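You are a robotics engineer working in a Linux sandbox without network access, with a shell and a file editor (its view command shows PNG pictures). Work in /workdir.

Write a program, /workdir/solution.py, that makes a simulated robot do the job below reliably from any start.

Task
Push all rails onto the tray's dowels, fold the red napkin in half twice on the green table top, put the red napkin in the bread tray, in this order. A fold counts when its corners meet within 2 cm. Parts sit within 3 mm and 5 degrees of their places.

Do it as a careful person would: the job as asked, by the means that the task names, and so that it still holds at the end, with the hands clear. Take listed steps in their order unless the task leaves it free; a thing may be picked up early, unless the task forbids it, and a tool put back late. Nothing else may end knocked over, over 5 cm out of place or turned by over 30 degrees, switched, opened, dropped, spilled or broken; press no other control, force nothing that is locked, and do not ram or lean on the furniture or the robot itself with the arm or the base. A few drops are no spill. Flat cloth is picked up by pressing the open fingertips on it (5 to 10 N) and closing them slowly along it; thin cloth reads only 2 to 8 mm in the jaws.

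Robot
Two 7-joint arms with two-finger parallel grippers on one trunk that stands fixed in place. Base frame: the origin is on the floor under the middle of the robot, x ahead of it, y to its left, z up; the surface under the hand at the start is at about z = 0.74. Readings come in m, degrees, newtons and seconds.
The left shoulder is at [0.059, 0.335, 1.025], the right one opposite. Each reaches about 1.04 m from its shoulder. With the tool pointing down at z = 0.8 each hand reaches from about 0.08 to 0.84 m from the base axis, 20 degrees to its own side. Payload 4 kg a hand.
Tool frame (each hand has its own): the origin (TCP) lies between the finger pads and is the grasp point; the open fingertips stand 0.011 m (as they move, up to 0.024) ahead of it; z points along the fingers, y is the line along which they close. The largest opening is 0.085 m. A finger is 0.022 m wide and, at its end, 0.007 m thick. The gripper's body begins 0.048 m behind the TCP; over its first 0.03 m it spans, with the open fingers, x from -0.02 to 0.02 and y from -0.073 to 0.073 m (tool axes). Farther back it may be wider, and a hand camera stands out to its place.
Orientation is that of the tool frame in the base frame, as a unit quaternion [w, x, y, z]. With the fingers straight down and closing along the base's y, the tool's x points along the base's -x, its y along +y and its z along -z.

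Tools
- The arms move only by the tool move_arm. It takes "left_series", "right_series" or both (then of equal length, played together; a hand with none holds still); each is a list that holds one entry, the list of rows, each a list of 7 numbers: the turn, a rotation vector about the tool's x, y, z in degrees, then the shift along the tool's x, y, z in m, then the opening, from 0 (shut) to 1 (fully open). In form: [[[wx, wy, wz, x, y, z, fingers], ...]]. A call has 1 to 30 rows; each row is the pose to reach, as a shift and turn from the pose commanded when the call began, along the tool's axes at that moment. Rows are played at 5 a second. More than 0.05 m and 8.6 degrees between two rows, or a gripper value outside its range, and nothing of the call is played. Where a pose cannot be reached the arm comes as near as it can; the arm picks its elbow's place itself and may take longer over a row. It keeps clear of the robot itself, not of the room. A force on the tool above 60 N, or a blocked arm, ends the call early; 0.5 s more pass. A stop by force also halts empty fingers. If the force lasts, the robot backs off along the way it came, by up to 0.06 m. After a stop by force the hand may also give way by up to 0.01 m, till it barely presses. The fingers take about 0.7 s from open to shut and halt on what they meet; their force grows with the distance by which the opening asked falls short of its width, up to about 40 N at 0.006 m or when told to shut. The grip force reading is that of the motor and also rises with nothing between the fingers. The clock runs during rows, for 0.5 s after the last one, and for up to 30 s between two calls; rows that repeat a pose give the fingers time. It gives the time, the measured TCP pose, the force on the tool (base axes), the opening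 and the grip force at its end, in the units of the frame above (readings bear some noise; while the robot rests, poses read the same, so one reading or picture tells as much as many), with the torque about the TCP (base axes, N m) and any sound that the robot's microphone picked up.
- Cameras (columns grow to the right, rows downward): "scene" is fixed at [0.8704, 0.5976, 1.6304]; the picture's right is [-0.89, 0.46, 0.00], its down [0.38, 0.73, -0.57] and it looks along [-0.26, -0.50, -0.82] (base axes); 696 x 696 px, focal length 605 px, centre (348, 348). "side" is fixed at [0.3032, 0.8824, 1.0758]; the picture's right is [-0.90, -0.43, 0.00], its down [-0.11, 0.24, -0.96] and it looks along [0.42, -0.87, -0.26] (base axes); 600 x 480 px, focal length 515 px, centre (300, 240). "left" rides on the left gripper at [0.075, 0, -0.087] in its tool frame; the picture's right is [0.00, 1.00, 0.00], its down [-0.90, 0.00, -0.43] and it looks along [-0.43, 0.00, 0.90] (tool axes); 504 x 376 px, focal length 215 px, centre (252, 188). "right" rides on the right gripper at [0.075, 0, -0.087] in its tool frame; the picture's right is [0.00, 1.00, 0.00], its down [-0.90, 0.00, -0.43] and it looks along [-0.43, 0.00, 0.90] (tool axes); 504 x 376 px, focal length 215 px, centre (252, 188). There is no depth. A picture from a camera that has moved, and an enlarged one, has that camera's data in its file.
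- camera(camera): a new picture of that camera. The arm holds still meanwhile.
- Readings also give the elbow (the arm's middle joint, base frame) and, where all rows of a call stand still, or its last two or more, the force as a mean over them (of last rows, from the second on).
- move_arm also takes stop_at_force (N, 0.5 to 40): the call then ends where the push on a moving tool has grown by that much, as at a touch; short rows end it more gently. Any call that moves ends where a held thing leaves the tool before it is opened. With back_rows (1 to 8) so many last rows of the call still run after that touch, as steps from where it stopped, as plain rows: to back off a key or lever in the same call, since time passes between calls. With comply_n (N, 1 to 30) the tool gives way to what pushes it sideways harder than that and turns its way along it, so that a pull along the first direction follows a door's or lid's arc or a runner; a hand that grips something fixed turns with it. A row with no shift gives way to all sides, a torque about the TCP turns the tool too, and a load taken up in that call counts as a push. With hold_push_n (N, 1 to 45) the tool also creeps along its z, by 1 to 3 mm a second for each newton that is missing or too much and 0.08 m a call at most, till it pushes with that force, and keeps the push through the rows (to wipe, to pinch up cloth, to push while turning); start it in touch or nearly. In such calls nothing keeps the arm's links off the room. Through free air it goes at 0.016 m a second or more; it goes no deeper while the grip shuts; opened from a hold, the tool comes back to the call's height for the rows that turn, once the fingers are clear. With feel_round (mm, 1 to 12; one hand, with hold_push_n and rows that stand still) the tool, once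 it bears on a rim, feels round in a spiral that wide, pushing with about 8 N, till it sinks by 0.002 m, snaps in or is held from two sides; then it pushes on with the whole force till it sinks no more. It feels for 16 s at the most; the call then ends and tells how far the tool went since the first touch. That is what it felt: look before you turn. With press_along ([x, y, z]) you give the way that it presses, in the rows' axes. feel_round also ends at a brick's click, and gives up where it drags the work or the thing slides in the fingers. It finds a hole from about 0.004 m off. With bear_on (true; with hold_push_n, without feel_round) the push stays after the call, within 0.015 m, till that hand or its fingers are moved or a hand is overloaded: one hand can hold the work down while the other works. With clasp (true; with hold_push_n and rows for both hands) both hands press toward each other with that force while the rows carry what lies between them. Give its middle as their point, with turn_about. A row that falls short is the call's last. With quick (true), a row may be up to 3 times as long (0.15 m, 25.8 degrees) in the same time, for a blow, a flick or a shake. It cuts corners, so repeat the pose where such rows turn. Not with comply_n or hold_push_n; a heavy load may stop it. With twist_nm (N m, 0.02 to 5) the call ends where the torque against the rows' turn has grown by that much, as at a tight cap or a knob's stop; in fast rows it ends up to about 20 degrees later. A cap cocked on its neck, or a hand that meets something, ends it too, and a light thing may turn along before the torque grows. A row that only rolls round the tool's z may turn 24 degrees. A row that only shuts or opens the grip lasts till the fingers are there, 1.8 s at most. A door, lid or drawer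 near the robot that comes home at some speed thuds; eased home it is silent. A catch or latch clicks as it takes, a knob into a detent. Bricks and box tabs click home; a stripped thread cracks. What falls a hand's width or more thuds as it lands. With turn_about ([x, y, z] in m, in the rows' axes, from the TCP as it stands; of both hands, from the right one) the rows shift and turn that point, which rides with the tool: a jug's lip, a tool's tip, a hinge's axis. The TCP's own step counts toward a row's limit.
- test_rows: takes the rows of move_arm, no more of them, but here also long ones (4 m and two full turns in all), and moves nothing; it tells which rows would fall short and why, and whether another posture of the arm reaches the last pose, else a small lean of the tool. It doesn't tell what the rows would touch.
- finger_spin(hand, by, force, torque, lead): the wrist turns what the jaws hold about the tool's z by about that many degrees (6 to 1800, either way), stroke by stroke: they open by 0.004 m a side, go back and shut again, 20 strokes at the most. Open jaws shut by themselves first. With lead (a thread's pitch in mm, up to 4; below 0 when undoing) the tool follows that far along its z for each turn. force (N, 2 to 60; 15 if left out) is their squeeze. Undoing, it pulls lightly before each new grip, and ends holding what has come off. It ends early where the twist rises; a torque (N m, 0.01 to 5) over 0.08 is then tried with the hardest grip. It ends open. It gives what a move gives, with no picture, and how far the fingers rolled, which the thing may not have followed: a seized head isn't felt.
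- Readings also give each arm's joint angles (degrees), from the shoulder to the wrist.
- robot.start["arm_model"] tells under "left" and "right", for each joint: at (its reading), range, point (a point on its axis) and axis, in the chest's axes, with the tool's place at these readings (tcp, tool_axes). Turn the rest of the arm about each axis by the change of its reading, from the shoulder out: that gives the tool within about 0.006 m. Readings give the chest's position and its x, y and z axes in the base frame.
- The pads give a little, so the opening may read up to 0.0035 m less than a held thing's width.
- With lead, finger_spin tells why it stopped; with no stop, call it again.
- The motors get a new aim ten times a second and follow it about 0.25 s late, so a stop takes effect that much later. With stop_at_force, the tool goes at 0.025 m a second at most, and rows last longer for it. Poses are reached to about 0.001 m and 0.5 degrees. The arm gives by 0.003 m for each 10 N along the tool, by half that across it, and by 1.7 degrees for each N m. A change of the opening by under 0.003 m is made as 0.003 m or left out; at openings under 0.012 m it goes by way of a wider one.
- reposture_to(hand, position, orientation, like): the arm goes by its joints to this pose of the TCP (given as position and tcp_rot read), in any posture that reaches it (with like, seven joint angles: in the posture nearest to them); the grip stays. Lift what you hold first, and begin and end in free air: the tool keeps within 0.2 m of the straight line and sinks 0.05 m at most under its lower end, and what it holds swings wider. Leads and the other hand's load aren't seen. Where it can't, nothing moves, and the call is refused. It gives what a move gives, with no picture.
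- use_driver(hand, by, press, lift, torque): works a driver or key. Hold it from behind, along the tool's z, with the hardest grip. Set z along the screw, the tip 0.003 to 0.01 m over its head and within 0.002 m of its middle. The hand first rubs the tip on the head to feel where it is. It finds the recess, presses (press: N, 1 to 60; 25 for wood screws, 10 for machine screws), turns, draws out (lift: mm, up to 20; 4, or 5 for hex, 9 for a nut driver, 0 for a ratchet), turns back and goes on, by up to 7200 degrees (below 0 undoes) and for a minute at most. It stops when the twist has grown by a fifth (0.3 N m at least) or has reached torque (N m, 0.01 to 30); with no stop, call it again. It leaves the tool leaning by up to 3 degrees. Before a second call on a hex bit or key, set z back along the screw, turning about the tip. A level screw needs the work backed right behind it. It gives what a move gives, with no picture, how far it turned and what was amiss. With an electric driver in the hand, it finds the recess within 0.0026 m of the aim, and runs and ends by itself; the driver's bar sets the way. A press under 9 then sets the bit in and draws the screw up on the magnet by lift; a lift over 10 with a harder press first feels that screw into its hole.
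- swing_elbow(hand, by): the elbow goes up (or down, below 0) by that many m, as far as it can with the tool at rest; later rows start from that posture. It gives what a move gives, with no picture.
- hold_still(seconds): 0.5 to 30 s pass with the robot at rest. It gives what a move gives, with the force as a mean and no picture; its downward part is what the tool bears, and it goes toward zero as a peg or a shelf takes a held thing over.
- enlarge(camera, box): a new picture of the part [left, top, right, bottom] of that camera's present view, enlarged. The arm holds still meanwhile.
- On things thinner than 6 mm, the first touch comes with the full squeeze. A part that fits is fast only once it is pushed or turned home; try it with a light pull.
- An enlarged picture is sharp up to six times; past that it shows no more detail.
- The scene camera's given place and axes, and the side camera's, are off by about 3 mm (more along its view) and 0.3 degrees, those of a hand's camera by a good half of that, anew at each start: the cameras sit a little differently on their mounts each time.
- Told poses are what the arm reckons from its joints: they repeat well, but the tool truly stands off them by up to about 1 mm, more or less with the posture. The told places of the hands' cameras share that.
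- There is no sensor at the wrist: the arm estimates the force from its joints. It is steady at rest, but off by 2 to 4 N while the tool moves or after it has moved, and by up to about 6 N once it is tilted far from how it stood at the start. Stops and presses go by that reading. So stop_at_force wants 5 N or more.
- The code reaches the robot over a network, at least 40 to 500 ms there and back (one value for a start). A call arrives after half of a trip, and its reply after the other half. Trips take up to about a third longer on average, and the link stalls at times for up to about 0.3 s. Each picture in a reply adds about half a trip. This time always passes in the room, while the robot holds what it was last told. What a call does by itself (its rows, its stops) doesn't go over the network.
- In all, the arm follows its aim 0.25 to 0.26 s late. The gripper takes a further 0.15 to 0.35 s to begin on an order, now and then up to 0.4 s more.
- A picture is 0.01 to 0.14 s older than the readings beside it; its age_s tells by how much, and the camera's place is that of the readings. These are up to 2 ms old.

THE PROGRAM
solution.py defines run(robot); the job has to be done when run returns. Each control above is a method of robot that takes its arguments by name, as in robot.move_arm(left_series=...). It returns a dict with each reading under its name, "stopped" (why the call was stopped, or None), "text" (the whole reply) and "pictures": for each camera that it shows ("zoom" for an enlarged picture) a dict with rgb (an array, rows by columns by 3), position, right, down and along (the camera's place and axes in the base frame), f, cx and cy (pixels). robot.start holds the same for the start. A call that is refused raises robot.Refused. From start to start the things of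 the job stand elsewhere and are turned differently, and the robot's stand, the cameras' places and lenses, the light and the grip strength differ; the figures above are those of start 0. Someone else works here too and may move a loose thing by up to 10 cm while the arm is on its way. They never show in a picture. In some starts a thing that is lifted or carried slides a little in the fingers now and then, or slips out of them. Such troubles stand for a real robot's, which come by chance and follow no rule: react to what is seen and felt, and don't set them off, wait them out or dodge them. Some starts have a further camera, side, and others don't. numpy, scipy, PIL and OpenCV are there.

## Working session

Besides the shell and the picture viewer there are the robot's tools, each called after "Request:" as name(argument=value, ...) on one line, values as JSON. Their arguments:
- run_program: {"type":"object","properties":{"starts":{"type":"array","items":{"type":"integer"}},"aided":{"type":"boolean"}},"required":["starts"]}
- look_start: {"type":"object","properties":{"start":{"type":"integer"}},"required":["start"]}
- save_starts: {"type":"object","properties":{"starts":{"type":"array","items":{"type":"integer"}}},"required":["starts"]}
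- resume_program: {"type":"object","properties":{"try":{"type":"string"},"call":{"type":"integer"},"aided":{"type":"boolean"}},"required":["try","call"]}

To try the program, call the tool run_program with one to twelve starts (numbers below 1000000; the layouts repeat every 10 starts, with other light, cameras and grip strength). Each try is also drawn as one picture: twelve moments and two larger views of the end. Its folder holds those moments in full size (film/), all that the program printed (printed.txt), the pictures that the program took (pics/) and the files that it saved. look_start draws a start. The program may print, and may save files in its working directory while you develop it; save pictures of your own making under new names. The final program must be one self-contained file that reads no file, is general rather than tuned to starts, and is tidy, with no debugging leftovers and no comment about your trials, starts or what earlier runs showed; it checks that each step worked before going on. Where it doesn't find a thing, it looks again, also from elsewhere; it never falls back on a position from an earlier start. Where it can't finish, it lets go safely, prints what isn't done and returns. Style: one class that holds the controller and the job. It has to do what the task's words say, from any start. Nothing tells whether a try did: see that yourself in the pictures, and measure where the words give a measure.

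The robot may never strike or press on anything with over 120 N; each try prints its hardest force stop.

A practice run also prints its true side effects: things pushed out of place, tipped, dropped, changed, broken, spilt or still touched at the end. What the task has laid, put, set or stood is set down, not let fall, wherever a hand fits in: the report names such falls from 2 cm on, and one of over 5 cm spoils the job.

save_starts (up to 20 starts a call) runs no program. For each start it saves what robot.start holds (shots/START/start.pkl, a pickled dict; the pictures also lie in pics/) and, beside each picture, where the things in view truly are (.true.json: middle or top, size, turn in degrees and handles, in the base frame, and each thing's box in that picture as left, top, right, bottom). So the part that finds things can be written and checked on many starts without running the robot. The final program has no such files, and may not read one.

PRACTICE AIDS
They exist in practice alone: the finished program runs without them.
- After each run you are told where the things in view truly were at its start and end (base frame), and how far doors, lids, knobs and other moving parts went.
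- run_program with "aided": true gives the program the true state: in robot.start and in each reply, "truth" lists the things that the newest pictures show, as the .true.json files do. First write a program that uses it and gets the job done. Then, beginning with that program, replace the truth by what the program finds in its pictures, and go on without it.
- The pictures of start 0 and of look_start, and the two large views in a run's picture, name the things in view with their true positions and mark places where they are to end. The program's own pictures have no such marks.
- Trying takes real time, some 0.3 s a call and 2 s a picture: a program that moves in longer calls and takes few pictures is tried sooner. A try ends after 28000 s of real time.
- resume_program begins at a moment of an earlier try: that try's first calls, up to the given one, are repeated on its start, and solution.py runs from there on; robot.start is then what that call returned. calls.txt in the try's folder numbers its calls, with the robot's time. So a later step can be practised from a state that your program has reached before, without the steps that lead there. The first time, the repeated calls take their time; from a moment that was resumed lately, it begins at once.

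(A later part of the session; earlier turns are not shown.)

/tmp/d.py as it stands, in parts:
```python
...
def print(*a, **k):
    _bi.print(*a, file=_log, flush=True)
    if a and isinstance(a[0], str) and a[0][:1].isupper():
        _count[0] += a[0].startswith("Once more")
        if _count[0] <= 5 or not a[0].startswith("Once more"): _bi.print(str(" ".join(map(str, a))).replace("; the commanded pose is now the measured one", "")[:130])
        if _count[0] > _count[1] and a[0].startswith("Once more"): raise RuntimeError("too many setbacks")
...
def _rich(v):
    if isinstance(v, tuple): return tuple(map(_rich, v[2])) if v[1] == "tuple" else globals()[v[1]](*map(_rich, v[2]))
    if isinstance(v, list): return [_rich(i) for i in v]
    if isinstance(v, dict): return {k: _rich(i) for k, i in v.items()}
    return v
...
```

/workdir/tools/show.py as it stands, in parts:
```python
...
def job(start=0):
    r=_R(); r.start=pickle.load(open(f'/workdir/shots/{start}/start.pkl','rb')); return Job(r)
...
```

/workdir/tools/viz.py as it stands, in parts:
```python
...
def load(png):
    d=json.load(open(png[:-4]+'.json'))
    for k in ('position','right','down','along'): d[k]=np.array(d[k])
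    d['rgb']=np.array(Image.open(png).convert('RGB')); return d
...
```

```bash
cd /workdir; cat > /tmp/f1.py <<'E'
import sys,re,glob,numpy as np
rows=[]
for d in sorted(sum([glob.glob(f'/workdir/runs/{r}_*') for r in ('064','076','081','084','091')],[])):
    try: L=[l for l in open(d+'/log.txt') if 'swivel' not in l]
    except: continue
    last=None
    for i,l in enumerate(L):
        m=re.search(r'napkin (\[\[.*\]\])',l)
        if m: last=np.array(eval(m[1]),float)
        m=re.match(r'> fold \(P\(\[ *([0-9.]+) +(-?[0-9.]+).*\|\[ *(-?[0-9.]+).*\), ([0-9.]+)\)',l)
        if m and float(m[4])>0.25 and last is not None:
            x,y,a,w=map(float,m.groups())
            near=np.argsort(last[:,0])[:2]; near=near[np.argsort(-last[near,1])]
            seen=[];end=None
            for k in range(i,min(i+30,len(L))):
                mm=re.search(r'lower corner \(\[ *([0-9.]+) +(-?[0-9.]+)',L[k])
                if mm: seen.append([float(mm[1])*1000,float(mm[2])*1000])
                if L[k].startswith('  < view_napkin'):
                    end=np.array(eval(re.search(r'napkin (\[\[.*\]\])',L[k+2])[1]),float); break
            if end is None: continue
            far=[j for j in range(4) if j not in near]; far.sort(key=lambda j:-end[j,1])
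            for s,(n,f) in enumerate(zip(near,far)):
                sg=1-2*s
                mx=1000*(x-sg*w/2*np.sin(np.radians(a))); my=1000*(y+sg*w/2)
                rows.append([s,mx,last[n,0],last[n,2],my-last[n,1],*(end[n]-end[f])[:2],*(np.array(seen[2+s])-end[f,:2]),end[n,2]-741])
                print(d[-12:],'LR'[s],'meas %.0f true %.0f z %.0f | dy %.0f | result %.0f %.0f | lower seen-true %.0f %.0f | z %.0f'%tuple(rows[-1][1:]))
R=np.array(rows); np.save('/tmp/f1.npy',R)
print(np.round(np.corrcoef(np.c_[R[:,1],R[:,1]-R[:,2],R[:,3],R[:,7],R[:,5]].T),2))
for s in (0,1): print(R[R[:,0]==s].mean(0).round(1),R[R[:,0]==s].std(0).round(1))
E
python3 /tmp/f1.py
```

```text
/064_start57 L meas 487 true 488 z 733 | dy -3 | result 1 0 | lower seen-true 1 -1 | z 1
/064_start57 R meas 480 true 482 z 732 | dy -0 | result -1 5 | lower seen-true 0 4 | z 2
/064_start60 L meas 486 true 483 z 735 | dy -2 | result -1 -2 | lower seen-true 4 -1 | z 5
/064_start60 R meas 486 true 484 z 734 | dy 1 | result -1 4 | lower seen-true 0 4 | z 3
/064_start61 L meas 488 true 487 z 739 | dy -4 | result 0 -2 | lower seen-true 1 -4 | z 4
/064_start61 R meas 482 true 484 z 735 | dy 1 | result 4 3 | lower seen-true 1 0 | z 4
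/064_start62 L meas 486 true 485 z 738 | dy -2 | result 1 2 | lower seen-true 2 -0 | z 7
/064_start62 R meas 486 true 484 z 734 | dy 1 | result 3 3 | lower seen-true 0 4 | z 3
/064_start63 L meas 486 true 486 z 738 | dy -3 | result 2 -2 | lower seen-true 1 -2 | z 6
/064_start63 R meas 486 true 485 z 735 | dy 4 | result 8 1 | lower seen-true 3 3 | z 2
/064_start64 L meas 486 true 485 z 731 | dy -3 | result -1 -1 | lower seen-true 0 -4 | z 6
/064_start64 R meas 486 true 489 z 723 | dy 2 | result -4 4 | lower seen-true -0 2 | z 4
/064_start65 L meas 488 true 486 z 738 | dy -2 | result 0 -1 | lower seen-true 3 -2 | z 6
/064_start65 R meas 484 true 484 z 735 | dy 2 | result 4 1 | lower seen-true 2 1 | z 3
/064_start66 L meas 488 true 486 z 738 | dy -5 | result -1 1 | lower seen-true -0 -3 | z 3
/064_start66 R meas 483 true 483 z 733 | dy -1 | result -1 4 | lower seen-true -1 2 | z 2
/064_start67 L meas 484 true 487 z 733 | dy -2 | result 2 -2 | lower seen-true 2 -2 | z 2
/064_start67 R meas 476 true 481 z 732 | dy 1 | result 7 2 | lower seen-true 2 3 | z 3
/064_start68 L meas 484 true 485 z 737 | dy -2 | result 3 -1 | lower seen-true 1 -0 | z 3
/064_start68 R meas 477 true 482 z 730 | dy 2 | result 8 2 | lower seen-true 2 2 | z 3
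/064_start74 L meas 483 true 482 z 743 | dy -2 | result 5 4 | lower seen-true 2 1 | z 12
/064_start74 R meas 487 true 486 z 734 | dy 2 | result -5 1 | lower seen-true 2 0 | z 2
/064_start94 L meas 486 true 486 z 730 | dy -1 | result 2 2 | lower seen-true 1 -1 | z 5
/064_start94 R meas 486 true 486 z 729 | dy 3 | result -3 -1 | lower seen-true -0 2 | z 0
081_start100 L meas 488 true 486 z 738 | dy -3 | result -2 1 | lower seen-true 1 -2 | z 3
081_start100 R meas 482 true 483 z 732 | dy 0 | result 1 4 | lower seen-true 2 3 | z 2
081_start101 L meas 488 true 487 z 739 | dy -3 | result 0 -1 | lower seen-true 1 -3 | z 1
081_start101 R meas 478 true 483 z 732 | dy 0 | result 2 3 | lower seen-true 0 3 | z 3
081_start102 L meas 488 true 487 z 737 | dy -2 | result -1 2 | lower seen-true 3 -0 | z 7
081_start102 R meas 483 true 483 z 733 | dy 2 | result 0 2 | lower seen-true 1 4 | z 3
081_start103 L meas 486 true 487 z 739 | dy -1 | result -1 -1 | lower seen-true 0 -1 | z 3
081_start103 R meas 480 true 483 z 734 | dy 2 | result 2 2 | lower seen-true 2 4 | z 2
081_start104 L meas 486 true 487 z 739 | dy -1 | result 2 -2 | lower seen-true 3 -3 | z 2
081_start104 R meas 486 true 483 z 736 | dy 0 | result 2 -2 | lower seen-true 0 1 | z 2
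081_start105 L meas 484 true 484 z 737 | dy -2 | result -1 -3 | lower seen-true 2 -4 | z 3
081_start105 R meas 484 true 484 z 734 | dy 1 | result 1 2 | lower seen-true 1 4 | z 3
081_start106 L meas 488 true 486 z 738 | dy -1 | result -2 0 | lower seen-true -1 -3 | z 7
081_start106 R meas 488 true 483 z 734 | dy 1 | result -2 2 | lower seen-true 1 3 | z 2
081_start107 L meas 486 true 485 z 733 | dy 1 | result -4 -5 | lower seen-true 0 -4 | z 3
081_start107 R meas 486 true 483 z 734 | dy 3 | result 3 1 | lower seen-true 3 2 | z 3
081_start108 L meas 486 true 485 z 737 | dy -1 | result -1 -1 | lower seen-true 1 -2 | z 3
081_start108 R meas 486 true 484 z 735 | dy 2 | result 0 1 | lower seen-true 3 2 | z 2
081_start109 L meas 488 true 487 z 734 | dy -2 | result 0 -4 | lower seen-true 4 -4 | z 1
081_start109 R meas 484 true 483 z 734 | dy 1 | result 1 1 | lower seen-true 1 3 | z 1
081_start114 L meas 486 true 487 z 733 | dy -3 | result 2 2 | lower seen-true -1 -2 | z 5
081_start114 R meas 486 true 485 z 735 | dy 2 | result -1 0 | lower seen-true 2 1 | z 1
081_start116 L meas 488 true 486 z 737 | dy -2 | result 1 1 | lower seen-true 1 -2 | z 2
081_start116 R meas 478 true 482 z 729 | dy 2 | result 2 1 | lower seen-true 3 3 | z 2
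084_start120 L meas 484 true 485 z 738 | dy -5 | result 1 0 | lower seen-true 0 -4 | z 4
084_start120 R meas 484 true 484 z 734 | dy -1 | result 2 3 | lower seen-true 2 2 | z 3
084_start121 L meas 484 true 484 z 736 | dy -4 | result 1 0 | lower seen-true 3 -3 | z 2
084_start121 R meas 484 true 483 z 733 | dy 0 | result 3 0 | lower seen-true 1 3 | z 2
084_start122 L meas 486 true 484 z 737 | dy -3 | result -1 1 | lower seen-true 3 0 | z 4
084_start122 R meas 486 true 484 z 733 | dy 2 | result -1 4 | lower seen-true 2 4 | z 2
084_start123 L meas 488 true 485 z 737 | dy -3 | result 0 2 | lower seen-true 1 -1 | z 2
084_start123 R meas 480 true 484 z 733 | dy 0 | result 2 3 | lower seen-true 2 3 | z 2
084_start123 L meas 486 true 485 z 740 | dy -1 | result 1 0 | lower seen-true 0 -1 | z 4
084_start123 R meas 486 true 482 z 740 | dy 0 | result -1 2 | lower seen-true 1 1 | z 2
084_start124 L meas 485 true 487 z 741 | dy -0 | result 3 -2 | lower seen-true 2 -2 | z 7
084_start124 R meas 482 true 489 z 728 | dy 2 | result 1 3 | lower seen-true -1 6 | z 2
084_start125 L meas 484 true 483 z 734 | dy -4 | result -1 0 | lower seen-true 1 -3 | z 3
084_start125 R meas 484 true 483 z 729 | dy 2 | result -2 2 | lower seen-true 2 2 | z 2
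084_start126 L meas 486 true 485 z 737 | dy -1 | result 1 -1 | lower seen-true 4 -0 | z 5
084_start126 R meas 486 true 484 z 733 | dy 3 | result 2 3 | lower seen-true 3 1 | z 3
084_start127 L meas 486 true 487 z 733 | dy -2 | result -1 -1 | lower seen-true 2 -2 | z 0
084_start127 R meas 486 true 483 z 735 | dy 1 | result 0 4 | lower seen-true 2 2 | z 2
084_start128 L meas 486 true 484 z 738 | dy 0 | result -2 -1 | lower seen-true 1 -3 | z 1
084_start128 R meas 486 true 484 z 734 | dy 3 | result 2 1 | lower seen-true 2 4 | z 3
084_start129 L meas 482 true 485 z 732 | dy -1 | result 0 0 | lower seen-true 2 -1 | z 1
084_start129 R meas 476 true 483 z 735 | dy 1 | result 3 2 | lower seen-true -0 4 | z 1
084_start134 L meas 483 true 486 z 736 | dy -6 | result -3 5 | lower seen-true -4 2 | z 16
084_start134 R meas 486 true 485 z 732 | dy 1 | result -2 0 | lower seen-true 0 0 | z 0
084_start136 L meas 487 true 485 z 737 | dy -4 | result 0 2 | lower seen-true 2 -2 | z 2
084_start136 R meas 484 true 483 z 732 | dy -1 | result 0 4 | lower seen-true 3 1 | z 2
091_start140 L meas 486 true 486 z 738 | dy -2 | result -2 -2 | lower seen-true 1 -3 | z 6
091_start140 R meas 482 true 484 z 734 | dy 3 | result 5 1 | lower seen-true 2 3 | z 2
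091_start140 L meas 484 true 485 z 744 | dy 4 | result 13 -5 | lower seen-true 4 -4 | z 10
091_start140 R meas 484 true 481 z 747 | dy 6 | result 16 -4 | lower seen-true 11 2 | z 11
091_start142 L meas 485 true 484 z 737 | dy 0 | result -2 -2 | lower seen-true 2 -3 | z 0
091_start142 R meas 482 true 484 z 733 | dy 5 | result 2 -1 | lower seen-true 2 3 | z 3
091_start144 L meas 484 true 486 z 737 | dy -1 | result -1 -3 | lower seen-true -0 -3 | z 5
091_start144 R meas 478 true 482 z 731 | dy 4 | result 11 -4 | lower seen-true 4 2 | z 2
091_start144 L meas 480 true 480 z 741 | dy 1 | result 9 -6 | lower seen-true 3 -5 | z 16
091_start144 R meas 480 true 478 z 739 | dy 4 | result 2 -11 | lower seen-true 0 -6 | z 11
091_start145 L meas 486 true 485 z 737 | dy -2 | result 1 -1 | lower seen-true 2 -3 | z 7
091_start145 R meas 476 true 484 z 734 | dy 1 | result 9 1 | lower seen-true 2 2 | z 2
091_start145 L meas 482 true 483 z 745 | dy -4 | result 0 0 | lower seen-true -2 -8 | z 17
091_start145 R meas 482 true 484 z 732 | dy 2 | result 3 1 | lower seen-true 1 2 | z 3
091_start148 L meas 488 true 484 z 737 | dy -1 | result -3 -2 | lower seen-true 0 -3 | z 6
091_start148 R meas 483 true 483 z 732 | dy 4 | result 1 2 | lower seen-true 2 4 | z 2
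091_start154 L meas 480 true 479 z 738 | dy -3 | result 5 4 | lower seen-true 2 0 | z 11
091_start154 R meas 480 true 485 z 728 | dy 1 | result -8 5 | lower seen-true -0 3 | z 13
091_start159 L meas 488 true 487 z 734 | dy -4 | result 0 -1 | lower seen-true 3 -0 | z 8
091_start159 R meas 484 true 483 z 735 | dy -1 | result -3 5 | lower seen-true -3 3 | z 4
091_start159 L meas 487 true 483 z 744 | dy -4 | result 2 -2 | lower seen-true 4 -2 | z 10
091_start159 R meas 474 true 485 z 734 | dy 1 | result 12 3 | lower seen-true 3 3 | z 5
[[ 1.    0.78  0.25 -0.02 -0.49]
 [ 0.78  1.    0.39  0.12 -0.31]
 [ 0.25  0.39  1.    0.23  0.27]
 [-0.02  0.12  0.23  1.    0.57]
 [-0.49 -0.31  0.27  0.57  1.  ]]
[ 0.000e+00  4.854e+02  4.851e+02  7.371e+02 -2.100e+00  6.000e-01
 -6.000e-01  1.400e+00 -2.100e+00  5.100e+00] [0.  2.1 1.8 3.2 1.8 2.9 2.2 1.5 1.6 4. ]
[  1.  482.6 483.6 733.3   1.6   1.9   1.6   1.5   2.4   2.9] [0.  3.3 1.7 3.4 1.5 4.3 2.7 1.9 1.6 2.4]
```

```bash
cd /workdir; cat tools/show.py; cat src/a_head.py; cat tools/build.sh tools/dev.sh
```

```text
import sys; sys.path[:0]=['/workdir/tools','/tmp']
import viz, pickle, numpy as np, glob, os
from sol import *
class _R: pass
def job(start=0):
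    r=_R(); r.start=pickle.load(open(f'/workdir/shots/{start}/start.pkl','rb')); return Job(r)
def masks(v):
    return np.dstack([v['napkin']*255+v['rail']*110+v['tray']*230,v['green']*140+v['tray']*200,v['rail']*255]).astype(np.uint8)
def views(j,run,names):
    d=glob.glob(f'/workdir/runs/{run}*')[0]+'/pics/'
    out=[]
    for n in names:
        f=glob.glob(d+n+'*.png')[0]; cam=os.path.basename(f)[4:-4]
        out.append(j.classify('right' if cam=='zoom' else cam,viz.load(f)))
    return out
import sol, zlib, re
_src=open('/workdir/dev/trace.py').read(); exec(_src[_src.index('def _rich'):_src.index('_RESUME = None')], vars(sol))
def at(run,call):
    """Job with the state after `call` calls of a run (offline)."""
    j=job(0); vars(j).update(sol._rich(pickle.loads(zlib.decompress(pickle.load(open(f'/workdir/runs/{run}/state.pkl','rb'))[call])))); return j
_M=np.array([[0,1,0],[-.9023,0,-.431],[-.431,0,.9023]]).T
def pic(run,call):
    """file of the picture taken by call number `call` (1-based as in log.txt)"""
    d=f'/workdir/runs/{run}'; L=[l.split() for l in open(d+'/calls.txt') if l[0].isdigit()]
    fs=[f for f in sorted(glob.glob(d+'/pics/*.png')) if not os.path.basename(f).startswith('000')]
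    k=[int(l[0]) for l in L if l[-1] in ('camera','enlarge')]
    return fs[k.index(call)-len(k)]
def see(run,call,cam=None):
    """(job, view) for the picture of that call, with the calibrated camera place"""
    j=at(run,call-1); f=pic(run,call); c=viz.load(f); cam=cam or os.path.basename(f)[4:-4].replace('zoom','right')
    class R:
        def camera(s,camera): return {"pictures":{camera:c}}
    j.robot=R()
    if cam in HANDS:
        Rt=np.stack([c['right'],c['down'],c['along']],1)@_M.T; q=Rotation.from_matrix(Rt).as_quat()
        j.now=dict(j.now); j.now.update({cam+'_position':c['position']-Rt@[.075,0,-.087],cam+'_tcp_rot':[q[3],*q[:3]],cam+'_finger_gap':j.opening[cam]*JAW})
    return j,j.look(cam)
def draw(j,v,pose,boxes,z=2):
    im=cv2.resize(viz.gain(v['rgb']),None,fx=z,fy=z); P=lambda u: tuple(np.round(u*z+(z-1)/2).astype(int).tolist())
    for b in boxes:
        pts,nrm,off,_=j.edge_offsets(v,pose,b,0.003)
        for u in project(v,pose.p+j.outline(v,pose,b)[0]@pose.R.T): cv2.circle(im,P(u),1,(255,255,0),-1)
        for u in project(v,pose.p+pts@pose.R.T)+nrm*off[:,None]: cv2.circle(im,P(u),1,(255,0,255),-1)
    return im
"""Build the bread tray, fold the napkin twice and lay it in the tray."""
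from collections import namedtuple
from contextlib import suppress
from itertools import combinations, permutations

import cv2
import numpy as np
from scipy.ndimage import uniform_filter1d
from scipy.spatial.transform import Rotation

Pose = namedtuple("Pose", "p R")
Way = namedtuple("Way", "p R opening", defaults=(None, None, None))
Rail = namedtuple("Rail", "kind pose standing")
Box = namedtuple("Box", "size inside outside middle", defaults=(np.zeros(3),))
Corner = namedtuple("Corner", "p inward fit pattern", defaults=(0.0, 0.0))

HANDS = ("left", "right")
SIDE = {"left": 1.0, "right": -1.0}
UP = np.array([0.0, 0.0, 1.0])
SLIPPED = "left the tool"

# The robot (m).
SHOULDER = {hand: np.array([0.059, 0.335 * SIDE[hand], 1.025]) for hand in HANDS}
WRIST = 0.31            # from the TCP back to the wrist
REACH = 0.712           # from the shoulder to the wrist, the elbow still bent
JAW = 0.085
TIP = 0.0245            # from the TCP to the shut fingertips
EASY_POSTURE = [0, 25, 0, 90, 0, 60, 0]     # joint angles (degrees) with the elbow well up

# The parts (m). The tray's x runs along it, toward the end with the divider.
RAIL_SIZE = {"short": np.array([0.234, 0.016, 0.03]), "long": np.array([0.328, 0.016, 0.03])}
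RAIL_HOLE = {"short": 0.085, "long": 0.12}
TRAY_SIZE = np.array([0.33, 0.27, 0.01])
TRAY_TOP = 0.012
DOWEL = 0.024
SLOTS = {
    "far": ("short", 0.156, 0.0),
    "divider": ("short", 0.085, 0.0),
    "near": ("short", -0.156, 0.0),
    "right": ("long", 0.0, -0.126),
    "left": ("long", 0.0, 0.126),
}
TRAY_INSIDE = -0.035    # the middle of the napkin's compartment, along the tray
RAIL_LEAN = 30.0        # degrees; the hand's camera then looks about straight down

# The napkin (m). A hem's frame lies in the middle of an edge, its x pointing into the cloth.
NAPKIN = 0.325
SHAPES = {              # after so many folds: the least and the most along a hem, and across it
    0: ((0.3, 0.35), (0.175, 0.345)),
    1: ((0.14, 0.178), (0.172, 0.345)),
    2: ((0.14, 0.185), (0.135, 0.18)),
}
STRIPE = 0.013          # from an edge to the first stripe, give or take 0.003
STRIPE_PITCH = 0.0295
OVERHANG = (0.016, 0.018, 0.02)     # after so many folds: how far a hem can stand out unsupported
DRAPE = (               # x and y of the far hand, and the napkin's turn, out over the edge and back
    (0.23, 0.08, 20), (0.16, 0.1, 40), (0.11, 0.11, 60), (0.015, 0.11, 60), (0.015, 0.11, 60),
    (0.21, 0.11, 60), (0.24, 0.09, 40), (0.25, 0.06, 20), (0.25, 0.02, 0),
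)
TWIST_LAG = 3.5         # degrees by which a long strip lags behind the fingertips that turn it
EMPTY = 0.0005          # jaws that read less hold no cloth
BUNCHED = 0.004         # jaws that read more hold more than a flat hem

# The map of the table: rows along x, columns along y.
MAP_ORIGIN = np.array([0.3, -1.0])
MAP_SHAPE = (440, 1000)
CELL = 0.002


class Setback(Exception):
    """A step did not work; it may be tried again."""


def unit(v):
    return np.asarray(v, float) / max(np.linalg.norm(v), 1e-9)


def wrap(angle, period=360.0):
    return (angle + period / 2) % period - period / 2


def level(heading):
    """The level unit vector with this heading."""
    return np.array([np.cos(np.radians(heading)), np.sin(np.radians(heading)), 0.0])


def heading_of(v):
    return float(np.degrees(np.arctan2(v[1], v[0])))


def turn(axis, degrees):
    return Rotation.from_rotvec(np.asarray(axis, float) * degrees, degrees=True).as_matrix()


def rotvec(R):
    return Rotation.from_matrix(R).as_rotvec(degrees=True)


def tool(heading, lean=0.0, toward=None):
    """A tool that points down, its camera on the side of `heading`, its tip leaning `toward`."""
    toward = heading if toward is None else toward
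    return turn(level(toward - 90), lean) @ turn(UP, heading) @ np.diag([1.0, -1.0, -1.0])


def swing_and_heading(R):
    """A tool's orientation as its tilt from straight down (rotation vector) and its heading."""
    axis = np.cross(-UP, R[:, 2])
    swing = unit(axis) * np.degrees(np.arctan2(np.linalg.norm(axis), -R[2, 2]))
    return swing, heading_of(turn(swing, -1) @ R[:, 0])


def compose(a, b):
    return Pose(a.p + a.R @ b.p, a.R @ b.R)


def inverse(a):
    return Pose(-a.R.T @ a.p, a.R.T)


def shifted(frame, x, y=0.0):
    return Pose(frame.p + frame.R @ [x, y, 0], frame.R)


def hem_between(left, right):
    """The frame of the hem between two corners."""
    return Pose((left + right) / 2, turn(UP, heading_of(left - right) - 90))


def project(view, points):
    """Pixel places (the first pixel's middle is at 0, 0) of points in the base frame."""
    d = np.asarray(points, float) - view["position"]
    depth = np.maximum(d @ view["along"], 1e-3)
    return np.stack([view["cx"] - 0.5 + view["f"] * (d @ view["right"]) / depth,
                     view["cy"] - 0.5 + view["f"] * (d @ view["down"]) / depth], -1)


def sample(image, uv):
    """An image's values at a 2-D array of pixel places; zero outside it."""
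    uv = np.clip(uv, -1e4, 1e4).astype(np.float32)
    return cv2.remap(np.asarray(image, np.float32), uv[..., 0], uv[..., 1], cv2.INTER_LINEAR)


def disc(radius):
    return cv2.getStructuringElement(cv2.MORPH_ELLIPSE, (2 * int(radius) + 1,) * 2)


def morph(mask, operation, radius):
    return cv2.morphologyEx(mask.astype(np.uint8), operation, disc(radius)) > 0


def largest(mask):
    """The largest connected part of a mask."""
    count, labels, stats, _ = cv2.connectedComponentsWithStats(mask.astype(np.uint8))
    return labels == 1 + np.argmax(stats[1:, cv2.CC_STAT_AREA]) if count > 1 else mask > 0


def cells(points):
    """Map places (column, row) of points in the base frame."""
    return ((np.asarray(points)[..., :2] - MAP_ORIGIN) / CELL)[..., ::-1]


def box_points(pose, length, width):
    """The four corners of a level rectangle."""
    signs = np.array([[1, 1, 0], [1, -1, 0], [-1, -1, 0], [-1, 1, 0]])
    return pose.p + (signs * [length / 2, width / 2, 0]) @ pose.R.T


def footprint(pose, length, width):
    mask = np.zeros(MAP_SHAPE, np.uint8)
    cv2.fillConvexPoly(mask, np.round(cells(box_points(pose, length, width))).astype(np.int32), 1)
    return mask > 0


def silhouette(view, pose, size):
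    """The pixels that a box covers."""
    corners = np.vstack([box_points(pose, *size[:2]) + side * size[2] / 2 * pose.R[:, 2]
                         for side in (-1, 1)])
    hull = cv2.convexHull(np.round(np.clip(project(view, corners), -1e4, 1e4)).astype(np.int32))
    return cv2.fillConvexPoly(np.zeros(view["rgb"].shape[:2], np.uint8), hull, 1) > 0


class Job:
    """The controller and the job."""

    def __init__(self, robot):
        self.robot = robot
        self.now = robot.start
        self.aim = {hand: self.pose(hand) for hand in HANDS}
        self.opening = {hand: min(1.0, self.gap(hand) / JAW) for hand in HANDS}
        self.table_z = 0.74
        self.table = np.zeros(MAP_SHAPE, bool)
        self.table_colour = {}
        self.mount = {}
        self.calibrated = set()
        self.tray = None
        self.tray_home = None
        self.seated = []
        self.carried = None
        self.bench = None
        self.napkin = None
        self.cover = None
        self.stretches = 0      # how often in a row both hands have hung the napkin
        self.draped = False
        self.folds = None
        self.crease = 0.0       # the heading from the last crease into the cloth
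        self.hold = {}
        rows, columns = np.indices(MAP_SHAPE)
        self.grid = np.stack([MAP_ORIGIN[0] + rows * CELL, MAP_ORIGIN[1] + columns * CELL,
                              np.zeros(MAP_SHAPE)], -1)
#!/bin/bash
cd /workdir; cat src/[a-z]_*.py $1 > ${2:-solution.py}; python3 -m py_compile ${2:-solution.py}
#!/bin/bash
# tools/dev.sh devfile [RUN CALL]: dev build, optionally with the Job's state at that call of that run
cd /workdir; cat dev/trace.py $1 > /tmp/d.py
if [ -n "$2" ]; then python3 -c "
import pickle,base64
s=pickle.load(open('runs/$2/state.pkl','rb'))
print('_RESUME = (%d, %r)' % ($3, base64.b64encode(s[$3])))" >> /tmp/d.py; fi
tools/build.sh /tmp/d.py
```

```bash
cd /workdir; tools/build.sh "" /tmp/sol.py; cat > /tmp/f2.py <<'E'
import sys,re,glob,os; sys.path.insert(0,'/workdir/tools')
from show import *
import sol,zlib
j=job(0); out=[]
for d in sorted(sum([glob.glob(f'/workdir/runs/{r}_*') for r in ('064','081','084','091')],[])):
    L=[l for l in open(d+'/log.txt') if 'swivel' not in l]; S=pickle.load(open(d+'/state.pkl','rb'))
    last=None
    for i,l in enumerate(L):
        m=re.search(r'napkin (\[\[.*\]\])',l)
        if m: last=np.array(eval(m[1]),float)
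        m=re.match(r'> (fold|put_in_tray) \(P\(\[ *([0-9.]+) +(-?[0-9.]+).*\|\[ *(-?[0-9.]+).*\), ([0-9.]+)\) +\[call (\d+)',l)
        if m and last is not None:
            st=sol._rich(pickle.loads(zlib.decompress(S[int(m[6])])))
            end=None
            for k in range(i,min(i+40,len(L))):
                if L[k].startswith('  < view_napkin'): end=np.array(eval(re.search(r'napkin (\[\[.*\]\])',L[k+2])[1]),float); break
                if L[k].startswith('!'): break
            out.append(dict(run=os.path.basename(d),call=int(m[6]),kind=m[1],meas=tuple(map(float,m.groups()[1:5])),folds=st['folds'],pts=j.grid[st['cover']][:,:2],true=last,end=end,bench=tuple(st['bench'])))
pickle.dump(out,open('/tmp/hems.pkl','wb')); print(len(out))
E
python3 /tmp/f2.py; cat > /tmp/f3.py <<'E'
import pickle,numpy as np,cv2
from PIL import Image,ImageDraw
H=pickle.load(open('/tmp/hems.pkl','rb'))
sel=[h for h in H if h['folds']==0 and (h['meas'][2]<-0.9 or h['meas'][0]<0.482)][:20]
W=Image.new('RGB',(1600,1100),'white'); D=ImageDraw.Draw(W)
for n,h in enumerate(sel):
    ox,oy=(n%4)*400+200,(n//4)*220+200
    P=lambda x,y:(ox-y*1100,oy-(x-0.47)*1100*(3 if 0 else 1)*4)
    for x,y in h['pts'][h['pts'][:,0]<0.51]: u,v=P(x,y); D.rectangle([u-1,v-4,u+1,v+4],fill=(230,150,150))
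    x,y,a,w=h['meas']; s=np.sin(np.radians(a))*w/2
    D.line([P(x-s,y+w/2),P(x+s,y-w/2)],fill='blue')
    for c in h['true'][np.argsort(h['true'][:,0])[:2]]:
        L=0.5-np.hypot(0.5-c[0]/1000,max(0,0.741-c[2]/1000)); u,v=P(c[0]/1000,c[1]/1000); D.ellipse([u-3,v-3,u+3,v+3],fill='black'); u,v=P(L,c[1]/1000); D.ellipse([u-3,v-3,u+3,v+3],fill='green')
    D.text((ox-60,oy-10),h['run'],fill='black')
W.save('/tmp/m.png')
E
python3 /tmp/f3.py
```

```text
129
```

View /tmp/m.png

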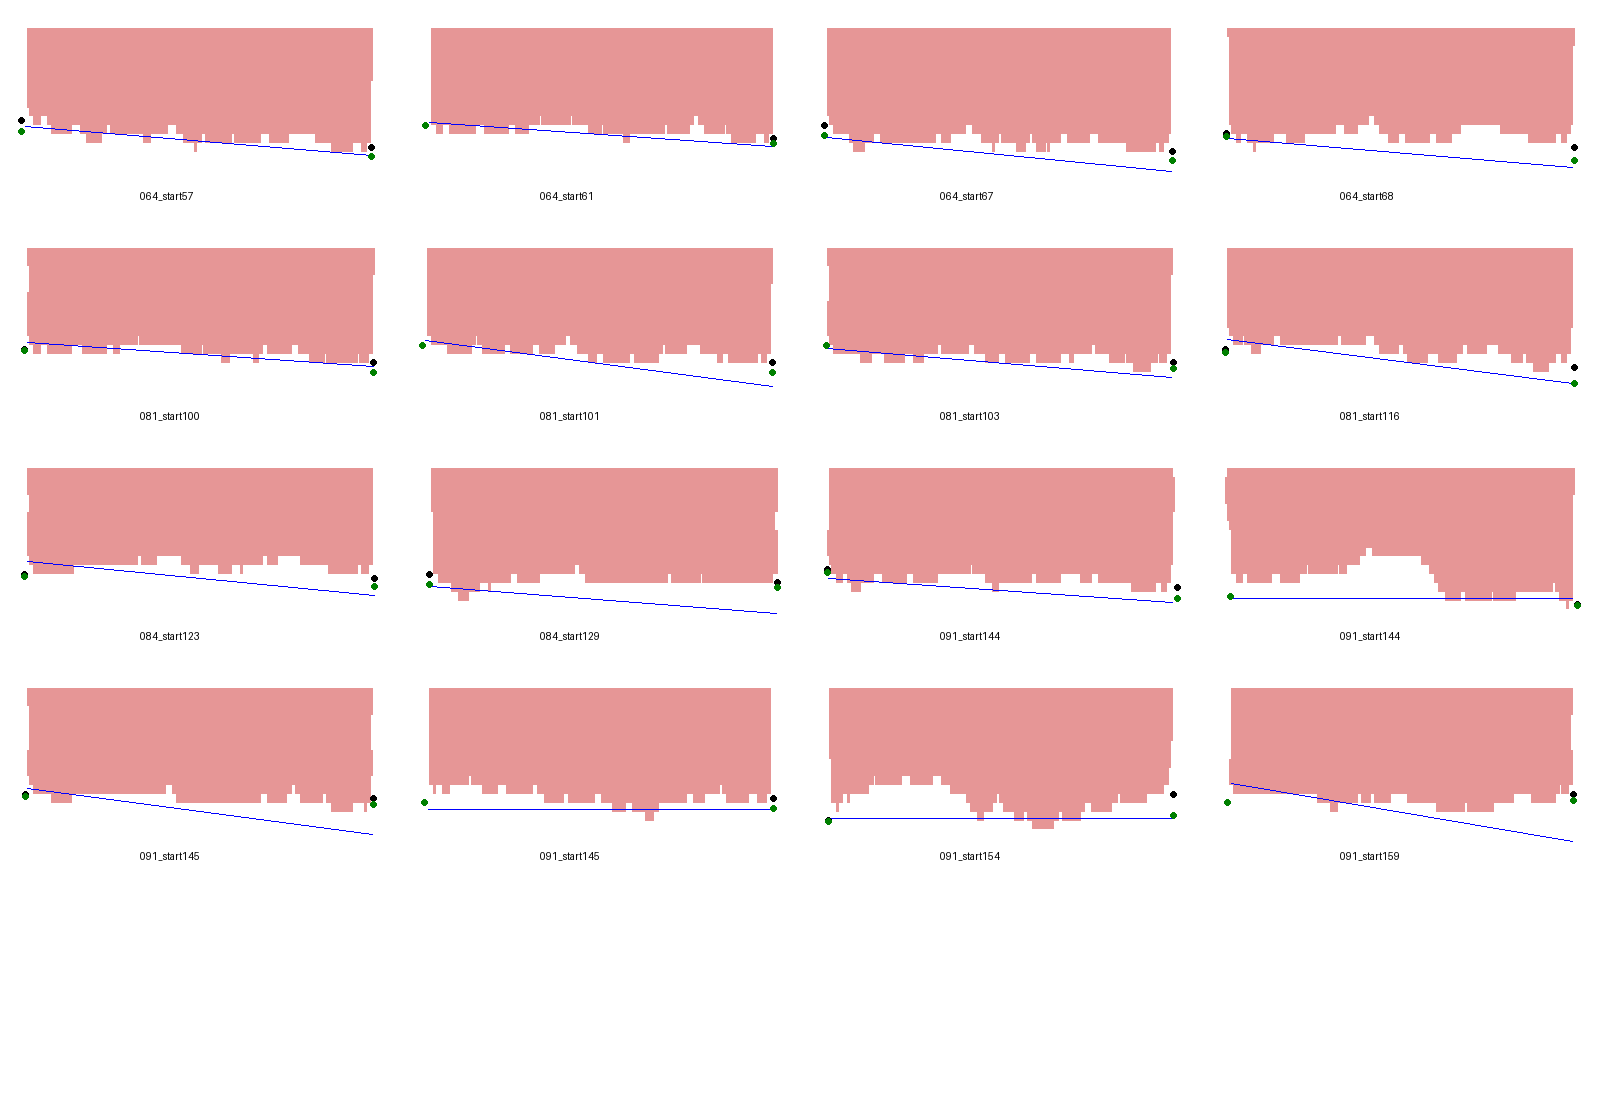

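```bash
cd /workdir; cat > /tmp/f4.py <<'E'
import pickle,numpy as np,cv2
H=pickle.load(open('/tmp/hems.pkl','rb'))
def ends(h,span,q):
    x,y,a,w=h['meas']; c,s=np.cos(np.radians(a)),np.sin(np.radians(a)); R=np.array([[c,-s],[s,c]])
    P=(h['pts']-[x,y])@R; out=[]
    for sg in (1,-1):
        m=(np.abs(sg*P[:,1]-w/2+0.004+span/2)<span/2)
        n=int(q*span/0.002); d=np.sort(P[m,0])[:n].mean()
        out.append((np.array([x,y])+R@[d,sg*(w/2-0.004-span/2)]))
    l,r=out; u=(l-r)/np.linalg.norm(l-r); mid=(l+r)/2
    return np.array([(mid+u*w/2)[0],(mid-u*w/2)[0]])*1000
for folds in (0,1):
    rows=[]
    for h in H:
        if h['folds']!=folds: continue
        t=h['true']; t=t[np.argsort(t[:,0])[:2]]; t=t[np.argsort(-t[:,1])]
        L=500-np.hypot(500-t[:,0],np.maximum(0,741-t[:,2]))
        x,y,a,w=h['meas']; s=np.sin(np.radians(a))*w/2; old=np.array([x-s,x+s])*1000
        rows.append(np.r_[old-L,np.concatenate([ends(h,sp,q)-L for sp,q in ((0.04,1),(0.06,1),(0.06,2),(0.08,1),(0.03,0.5))])])
    R=np.array(rows); np.set_printoptions(precision=1,suppress=True,linewidth=200)
    print(folds,len(R)); print('mean',R.mean(0)); print('std ',R.std(0)); print('max ',np.abs(R-R.mean(0)).max(0))
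E
python3 /tmp/f4.py
```

```text
0 48
mean [1.  1.  1.5 3.4 1.6 3.5 2.7 4.6 1.6 3.6 0.8 2.8]
std  [1.6 3.  2.2 2.  2.2 1.7 2.2 1.7 2.3 1.7 2.3 2.1]
max  [ 3.3 10.2  6.6  9.9  6.2  6.6  6.3  7.5  6.9  4.7  7.2 10.6]
1 43
mean [-3.3 -1.1  1.6 -2.2  1.6 -2.2  2.7 -1.   1.6 -2.4  0.9 -3. ]
std  [4.1 4.5 3.4 4.3 3.3 4.3 3.3 4.2 3.4 4.3 3.4 4.5]
max  [14.4 10.9 13.4 10.7 12.9 10.5 12.9 10.5 13.2 10.4 13.8 11. ]
```

```bash
cd /workdir; cat >> /tmp/f4.py <<'E'
print()
for folds in (0,1):
    rows=[];names=[]
    for h in H:
        if h['folds']!=folds or h['end'] is None: continue
        t=h['true']; o=np.argsort(t[:,0]); e=h['end']
        near,far=o[:2],o[2:]
        if folds==0:
            near=near[np.argsort(-t[near,1])]; far=far[np.argsort(-e[far,1])]; res=(e[near]-e[far])[:,0]
        else: res=np.repeat(e[near,0].mean()-e[far,0].mean(),2)
        x,y,a,w=h['meas']; s=np.sin(np.radians(a))*w/2; old=np.array([x-s,x+s])*1000
        sidey=t[near,1].mean()
        b=h['bench'][0][0]*1000-(16,18)[folds]
        opts=[ends(h,sp,q) for sp,q in ((0.04,1),(0.06,1),(0.08,1))]+[np.array([b,b]),(np.array([b,b])+ends(h,.06,1))/2]
        r=np.r_[res,np.concatenate([res-(n-old) for n in opts])]
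        if folds: r=r[(0 if sidey>0 else 1)::2]
        rows.append(r); names.append(h['run'])
    R=np.array(rows); print(folds,len(R)); print('mean',R.mean(0)); print('std ',R.std(0)); print('max ',np.abs(R-R.mean(0)).max(0))
    print([ (names[i],R[i].round().tolist()) for i in np.argsort(-np.abs(R-R.mean(0)).max(1))[:6]])
E
python3 /tmp/f4.py | tail -12
```

```text
max  [14.4 10.9 13.4 10.7 12.9 10.5 12.9 10.5 13.2 10.4 13.8 11. ]

0 48
mean [ 0.6  1.9  0.1 -0.6  0.  -0.6 -0.  -0.7  2.6  1.2  1.3  0.3]
std  [2.9 4.3 2.5 4.3 2.5 4.  2.5 3.9 2.7 4.  2.5 3.9]
max  [12.4 14.1  9.1 15.8  9.2 16.1  9.7 16.2 11.2 15.7 10.2 15.9]
[('091_start140', [13.0, 16.0, 9.0, 15.0, 9.0, 16.0, 10.0, 15.0, 14.0, 17.0, 12.0, 16.0]), ('091_start154', [5.0, -8.0, -1.0, -13.0, -2.0, -12.0, -3.0, -11.0, 1.0, -12.0, -0.0, -12.0]), ('064_start64', [-1.0, -4.0, -3.0, -11.0, -3.0, -8.0, -4.0, -6.0, 1.0, -2.0, -1.0, -5.0]), ('091_start159', [2.0, 12.0, 3.0, 2.0, 3.0, 2.0, 3.0, 3.0, 6.0, 3.0, 5.0, 2.0]), ('091_start144', [-1.0, 11.0, -1.0, 7.0, -1.0, 7.0, -1.0, 6.0, 0.0, 7.0, -0.0, 7.0]), ('091_start144', [9.0, 2.0, 4.0, 0.0, 4.0, 1.0, 3.0, 1.0, 6.0, -1.0, 5.0, -0.0])]
1 42
mean [-3.3 -8.1 -8.1 -8.2 -3.7 -5.9]
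std  [3.2 3.2 3.1 3.1 4.2 3.4]
max  [10.8  9.4  9.   8.9 10.9  8. ]
[('081_start107', [-2.0, -4.0, -5.0, -5.0, 7.0, 1.0]), ('091_start144', [8.0, -2.0, -3.0, -3.0, 2.0, -0.0]), ('091_start140', [2.0, 1.0, 1.0, 1.0, 3.0, 2.0]), ('064_start74', [1.0, -6.0, -6.0, -6.0, 6.0, -0.0]), ('084_start126', [-8.0, -13.0, -14.0, -14.0, -11.0, -12.0]), ('064_start68', [-2.0, -7.0, -7.0, -6.0, 3.0, -2.0])]
```

```bash
cd /workdir; cat > /tmp/f5.py <<'E'
import pickle,numpy as np,cv2
np.set_printoptions(precision=1,suppress=True,linewidth=200)
H=pickle.load(open('/tmp/hems.pkl','rb'))
def ruler(h,n):
    x,y,a,w=h['meas']; P=h['pts']-[x,y]; A=np.radians(a+np.linspace(-5,5,41)); N=np.array([np.cos(A),np.sin(A)])
    d=np.sort(P@N,0)[:n].mean(0); b=np.argmax(d); s=np.sin(A[b])*w/2
    return (np.array([x-s,x+s])+d[b])*1000
for folds in (0,1):
    rows=[];names=[];T=[]
    for h in H:
        if h['folds']!=folds or h['end'] is None: continue
        t=h['true']; o=np.argsort(t[:,0]); e=h['end']
        near,far=o[:2],o[2:]
        if folds==0:
            near=near[np.argsort(-t[near,1])]; far=far[np.argsort(-e[far,1])]; res=(e[near]-e[far])[:,0]
        else: res=np.repeat(e[near,0].mean()-e[far,0].mean(),2)
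        x,y,a,w=h['meas']; s=np.sin(np.radians(a))*w/2; old=np.array([x-s,x+s])*1000
        sidey=t[near,1].mean()
        opts=[ruler(h,n) for n in (1,5,15,40,80)]
        r=np.r_[res,np.concatenate([res-(n-old) for n in opts])]
        if folds: r=r[(0 if sidey>0 else 1)::2]
        rows.append(r); names.append(h['run'])
    R=np.array(rows); print(folds,len(R)); print('mean',R.mean(0)); print('std ',R.std(0)); print('max ',np.abs(R-R.mean(0)).max(0))
    for i in np.argsort(-np.abs(R-R.mean(0)).max(1))[:9]: print(names[i],R[i].round())
E
python3 /tmp/f5.py
```

```text
0 48
mean [0.6 1.9 2.1 1.5 1.9 1.4 1.3 1.4 0.9 1.  0.6 0.3]
std  [2.9 4.3 3.1 3.8 3.  3.9 2.9 3.8 2.7 4.  2.7 3.8]
max  [12.4 14.1 12.4 16.  12.6 16.1 13.2 16.1 12.2 17.7 12.9 16.2]
091_start140 [13. 16. 14. 18. 14. 18. 14. 18. 13. 19. 13. 16.]
091_start159 [ 2. 12.  8.  4.  7.  5.  5.  6.  4.  6.  4.  5.]
091_start154 [ 5. -8.  3. -4.  2. -4.  1. -4.  1. -5.  0. -6.]
091_start144 [-1. 11.  1.  7.  1.  7.  0.  8. -0.  6. -1.  6.]
091_start144 [9. 2. 4. 4. 4. 4. 4. 4. 4. 3. 3. 3.]
064_start63 [2. 8. 5. 8. 5. 8. 2. 8. 2. 8. 2. 8.]
091_start145 [1. 9. 3. 3. 3. 3. 3. 3. 2. 3. 2. 3.]
064_start74 [ 5. -5.  7. -3.  6. -4.  6. -4.  5. -5.  5. -5.]
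091_start145 [ 0.  3. -5.  8. -5.  8. -4.  6. -4.  4. -4.  3.]
1 42
mean [-3.3 -6.5 -6.7 -6.9 -7.5 -8.1]
std  [3.2 3.  3.  3.1 3.3 3.2]
max  [10.8  8.6  8.5  9.7  9.8  9.9]
091_start144 [ 8. -2. -2. -2. -2. -3.]
091_start140 [2. 2. 2. 3. 2. 2.]
091_start148 [ 1. -1. -1. -1. -1. -2.]
084_start136 [-10.  -8.  -8.  -8. -10.  -9.]
084_start126 [ -8. -12. -13. -12. -13. -13.]
091_start154 [-0. -1. -1. -2. -3. -4.]
064_start66 [ -9. -11. -11. -12. -13. -13.]
091_start159 [  0. -11. -12. -12. -12. -13.]
081_start106 [ -6.  -9.  -9. -11. -13. -13.]
```

```bash
cd /workdir; cat tools/naps.py; grep -v "swivel\|misfit\|touch" runs/091_start141/log.txt | awk '/measure_bench/{c=1} c==1{print}' | grep "pinch\|drape\|sides\|Once\|!" | cut -c1-170; python3 tools/naps.py 091_start141 0 16
```

```text
"""tools/naps.py RUN [first] [count]: top views at each view_napkin, with the true corners"""
import sys,re,ast; sys.path.insert(0,'/workdir/tools')
from show import *
run=os.path.basename(glob.glob(f'/workdir/runs/{sys.argv[1]}*')[0]); a=int(sys.argv[2]) if len(sys.argv)>2 else 0; n=int(sys.argv[3]) if len(sys.argv)>3 else 12
L=open(f'/workdir/runs/{run}/log.txt').read().split('\n'); ims=[];lab=[]
for i,l in enumerate(L):
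    m=re.match(r' *< view_napkin.*call (\d+)',l)
    if m: 
        t=re.search(r'napkin (\[\[.*\]\])',L[i+2]); ims.append((int(m[1]),np.array(ast.literal_eval(t[1]))/1000 if t else []))
out=[]
for call,t in ims[a:a+n]:
    v=viz.load(pic(run,call)); x0,y0=0.46,v['position'][1]-0.22
    im=np.ascontiguousarray(viz.gain(viz.top(v,0.742,x0,x0+0.46,y0,y0+0.44,0.00125)))
    for p in t: cv2.circle(im,(int((p[1]-y0)*800),int((p[0]-x0)*800)),4,(255,255,0),1)
    out.append(im[::-1,::-1]); lab.append(call)
viz.sheet(out,'/tmp/m.png',min(len(out),5),None,lab)
   sides [0.195  0.2209] fill 0.74 folds None
> drape (view)  [call 206 t=306]
< drape = False [call 206 cpu 0.1]
  > pinch ({right: ([ 0.794 -0.06   0.74 ], 174.26907, 0.0000, 0.0000)})  [call 206 t=306]
   sides [0.1226 0.3172] fill 0.78 folds None
> drape (view)  [call 221 t=341]
< drape = False [call 221 cpu 0.1]
  > pinch ({right: ([ 0.648 -0.05   0.74 ], 21.952936, 0.0000, 0.0000)})  [call 221 t=341]
   sides [0.1675 0.2925] fill 0.80 folds None
> drape (view)  [call 237 t=375]
< drape = False [call 237 cpu 0.1]
  > pinch ({right: ([ 0.658 -0.036  0.74 ], -37.550285, 0.0000, 0.0000)})  [call 237 t=375]
   sides [0.134  0.2959] fill 0.91 folds None
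> drape (view)  [call 252 t=408]
< drape = False [call 252 cpu 0.1]
  > pinch ({left: ([0.742 0.025 0.742], -66.9474, 0.8794, 0.8976832), right: ([ 0.77 -0.13  0.74], 67.91283, 0.0000, 0.0000)})  [call 252 t=408]
   sides [0.1606 0.2323] fill 0.74 folds None
> drape (view)  [call 275 t=458]
< drape = False [call 275 cpu 0.1]
  > pinch ({left: ([0.665 0.022 0.742], -45.4583, 0.8220, 0.8635706)})  [call 275 t=458]
   sides [0.1671 0.3441] fill 0.60 folds None
> drape (view)  [call 290 t=492]
< drape = False [call 290 cpu 0.1]
  > pinch ({left: ([0.518 0.1   0.74 ], -23.090117, 0.0000, 0.0000)})  [call 290 t=492]
   sides [0.2188 0.3454] fill 0.68 folds None
> drape (view)  [call 305 t=524]
< drape = True [call 311 cpu 0.2]
   sides [0.2192 0.3817] fill 0.63 folds None
  > pinch ({left: ([0.592 0.042 0.74 ], -47.125465, 0.0000, 0.0000), right: ([ 0.567 -0.115  0.742], 41.6783, 0.9089, 0.836288)})  [call 313 t=546]
   sides [0.1818 0.343 ] fill 0.83 folds None
> drape (view)  [call 334 t=598]
< drape = False [call 334 cpu 0.1]
  > pinch ({left: ([0.582 0.118 0.74 ], -60.042805, 0.0000, 0.0000), right: ([ 0.584 -0.054  0.74 ], 42.432404, 0.0000, 0.0000)})  [call 334 t=598]
   sides [0.234 0.266] fill 0.92 folds None
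> drape (view)  [call 354 t=644]
< drape = True [call 360 cpu 0.2]
   sides [0.232 0.266] fill 0.92 folds None
  > pinch ({left: ([0.58  0.086 0.74 ], -38.98747, 0.0000, 0.0000), right: ([ 0.573 -0.12   0.742], 45.9018, 0.8875, 0.85020834)})  [call 362 t=667]
   sides [0.2376 0.2768] fill 0.82 folds None
> drape (view)  [call 382 t=712]
< drape = True [call 388 cpu 0.2]
   sides [0.218 0.304] fill 0.83 folds None
  > pinch ({left: ([0.586 0.098 0.74 ], -55.809437, 0.0000, 0.0000), right: ([ 0.573 -0.121  0.742], 46.9908, 0.8442, 0.8355369)})  [call 390 t=734]
   sides [0.2336 0.2678] fill 0.95 folds None
> drape (view)  [call 410 t=782]
< drape = False [call 410 cpu 0.1]
  > pinch ({right: ([ 0.621 -0.108  0.742], 44.6197, 0.8431, 0.8869171)})  [call 410 t=782]
   sides [0.1533 0.3682] fill 0.59 folds None
> drape (view)  [call 423 t=813]
< drape = False [call 423 cpu 0.1]
```

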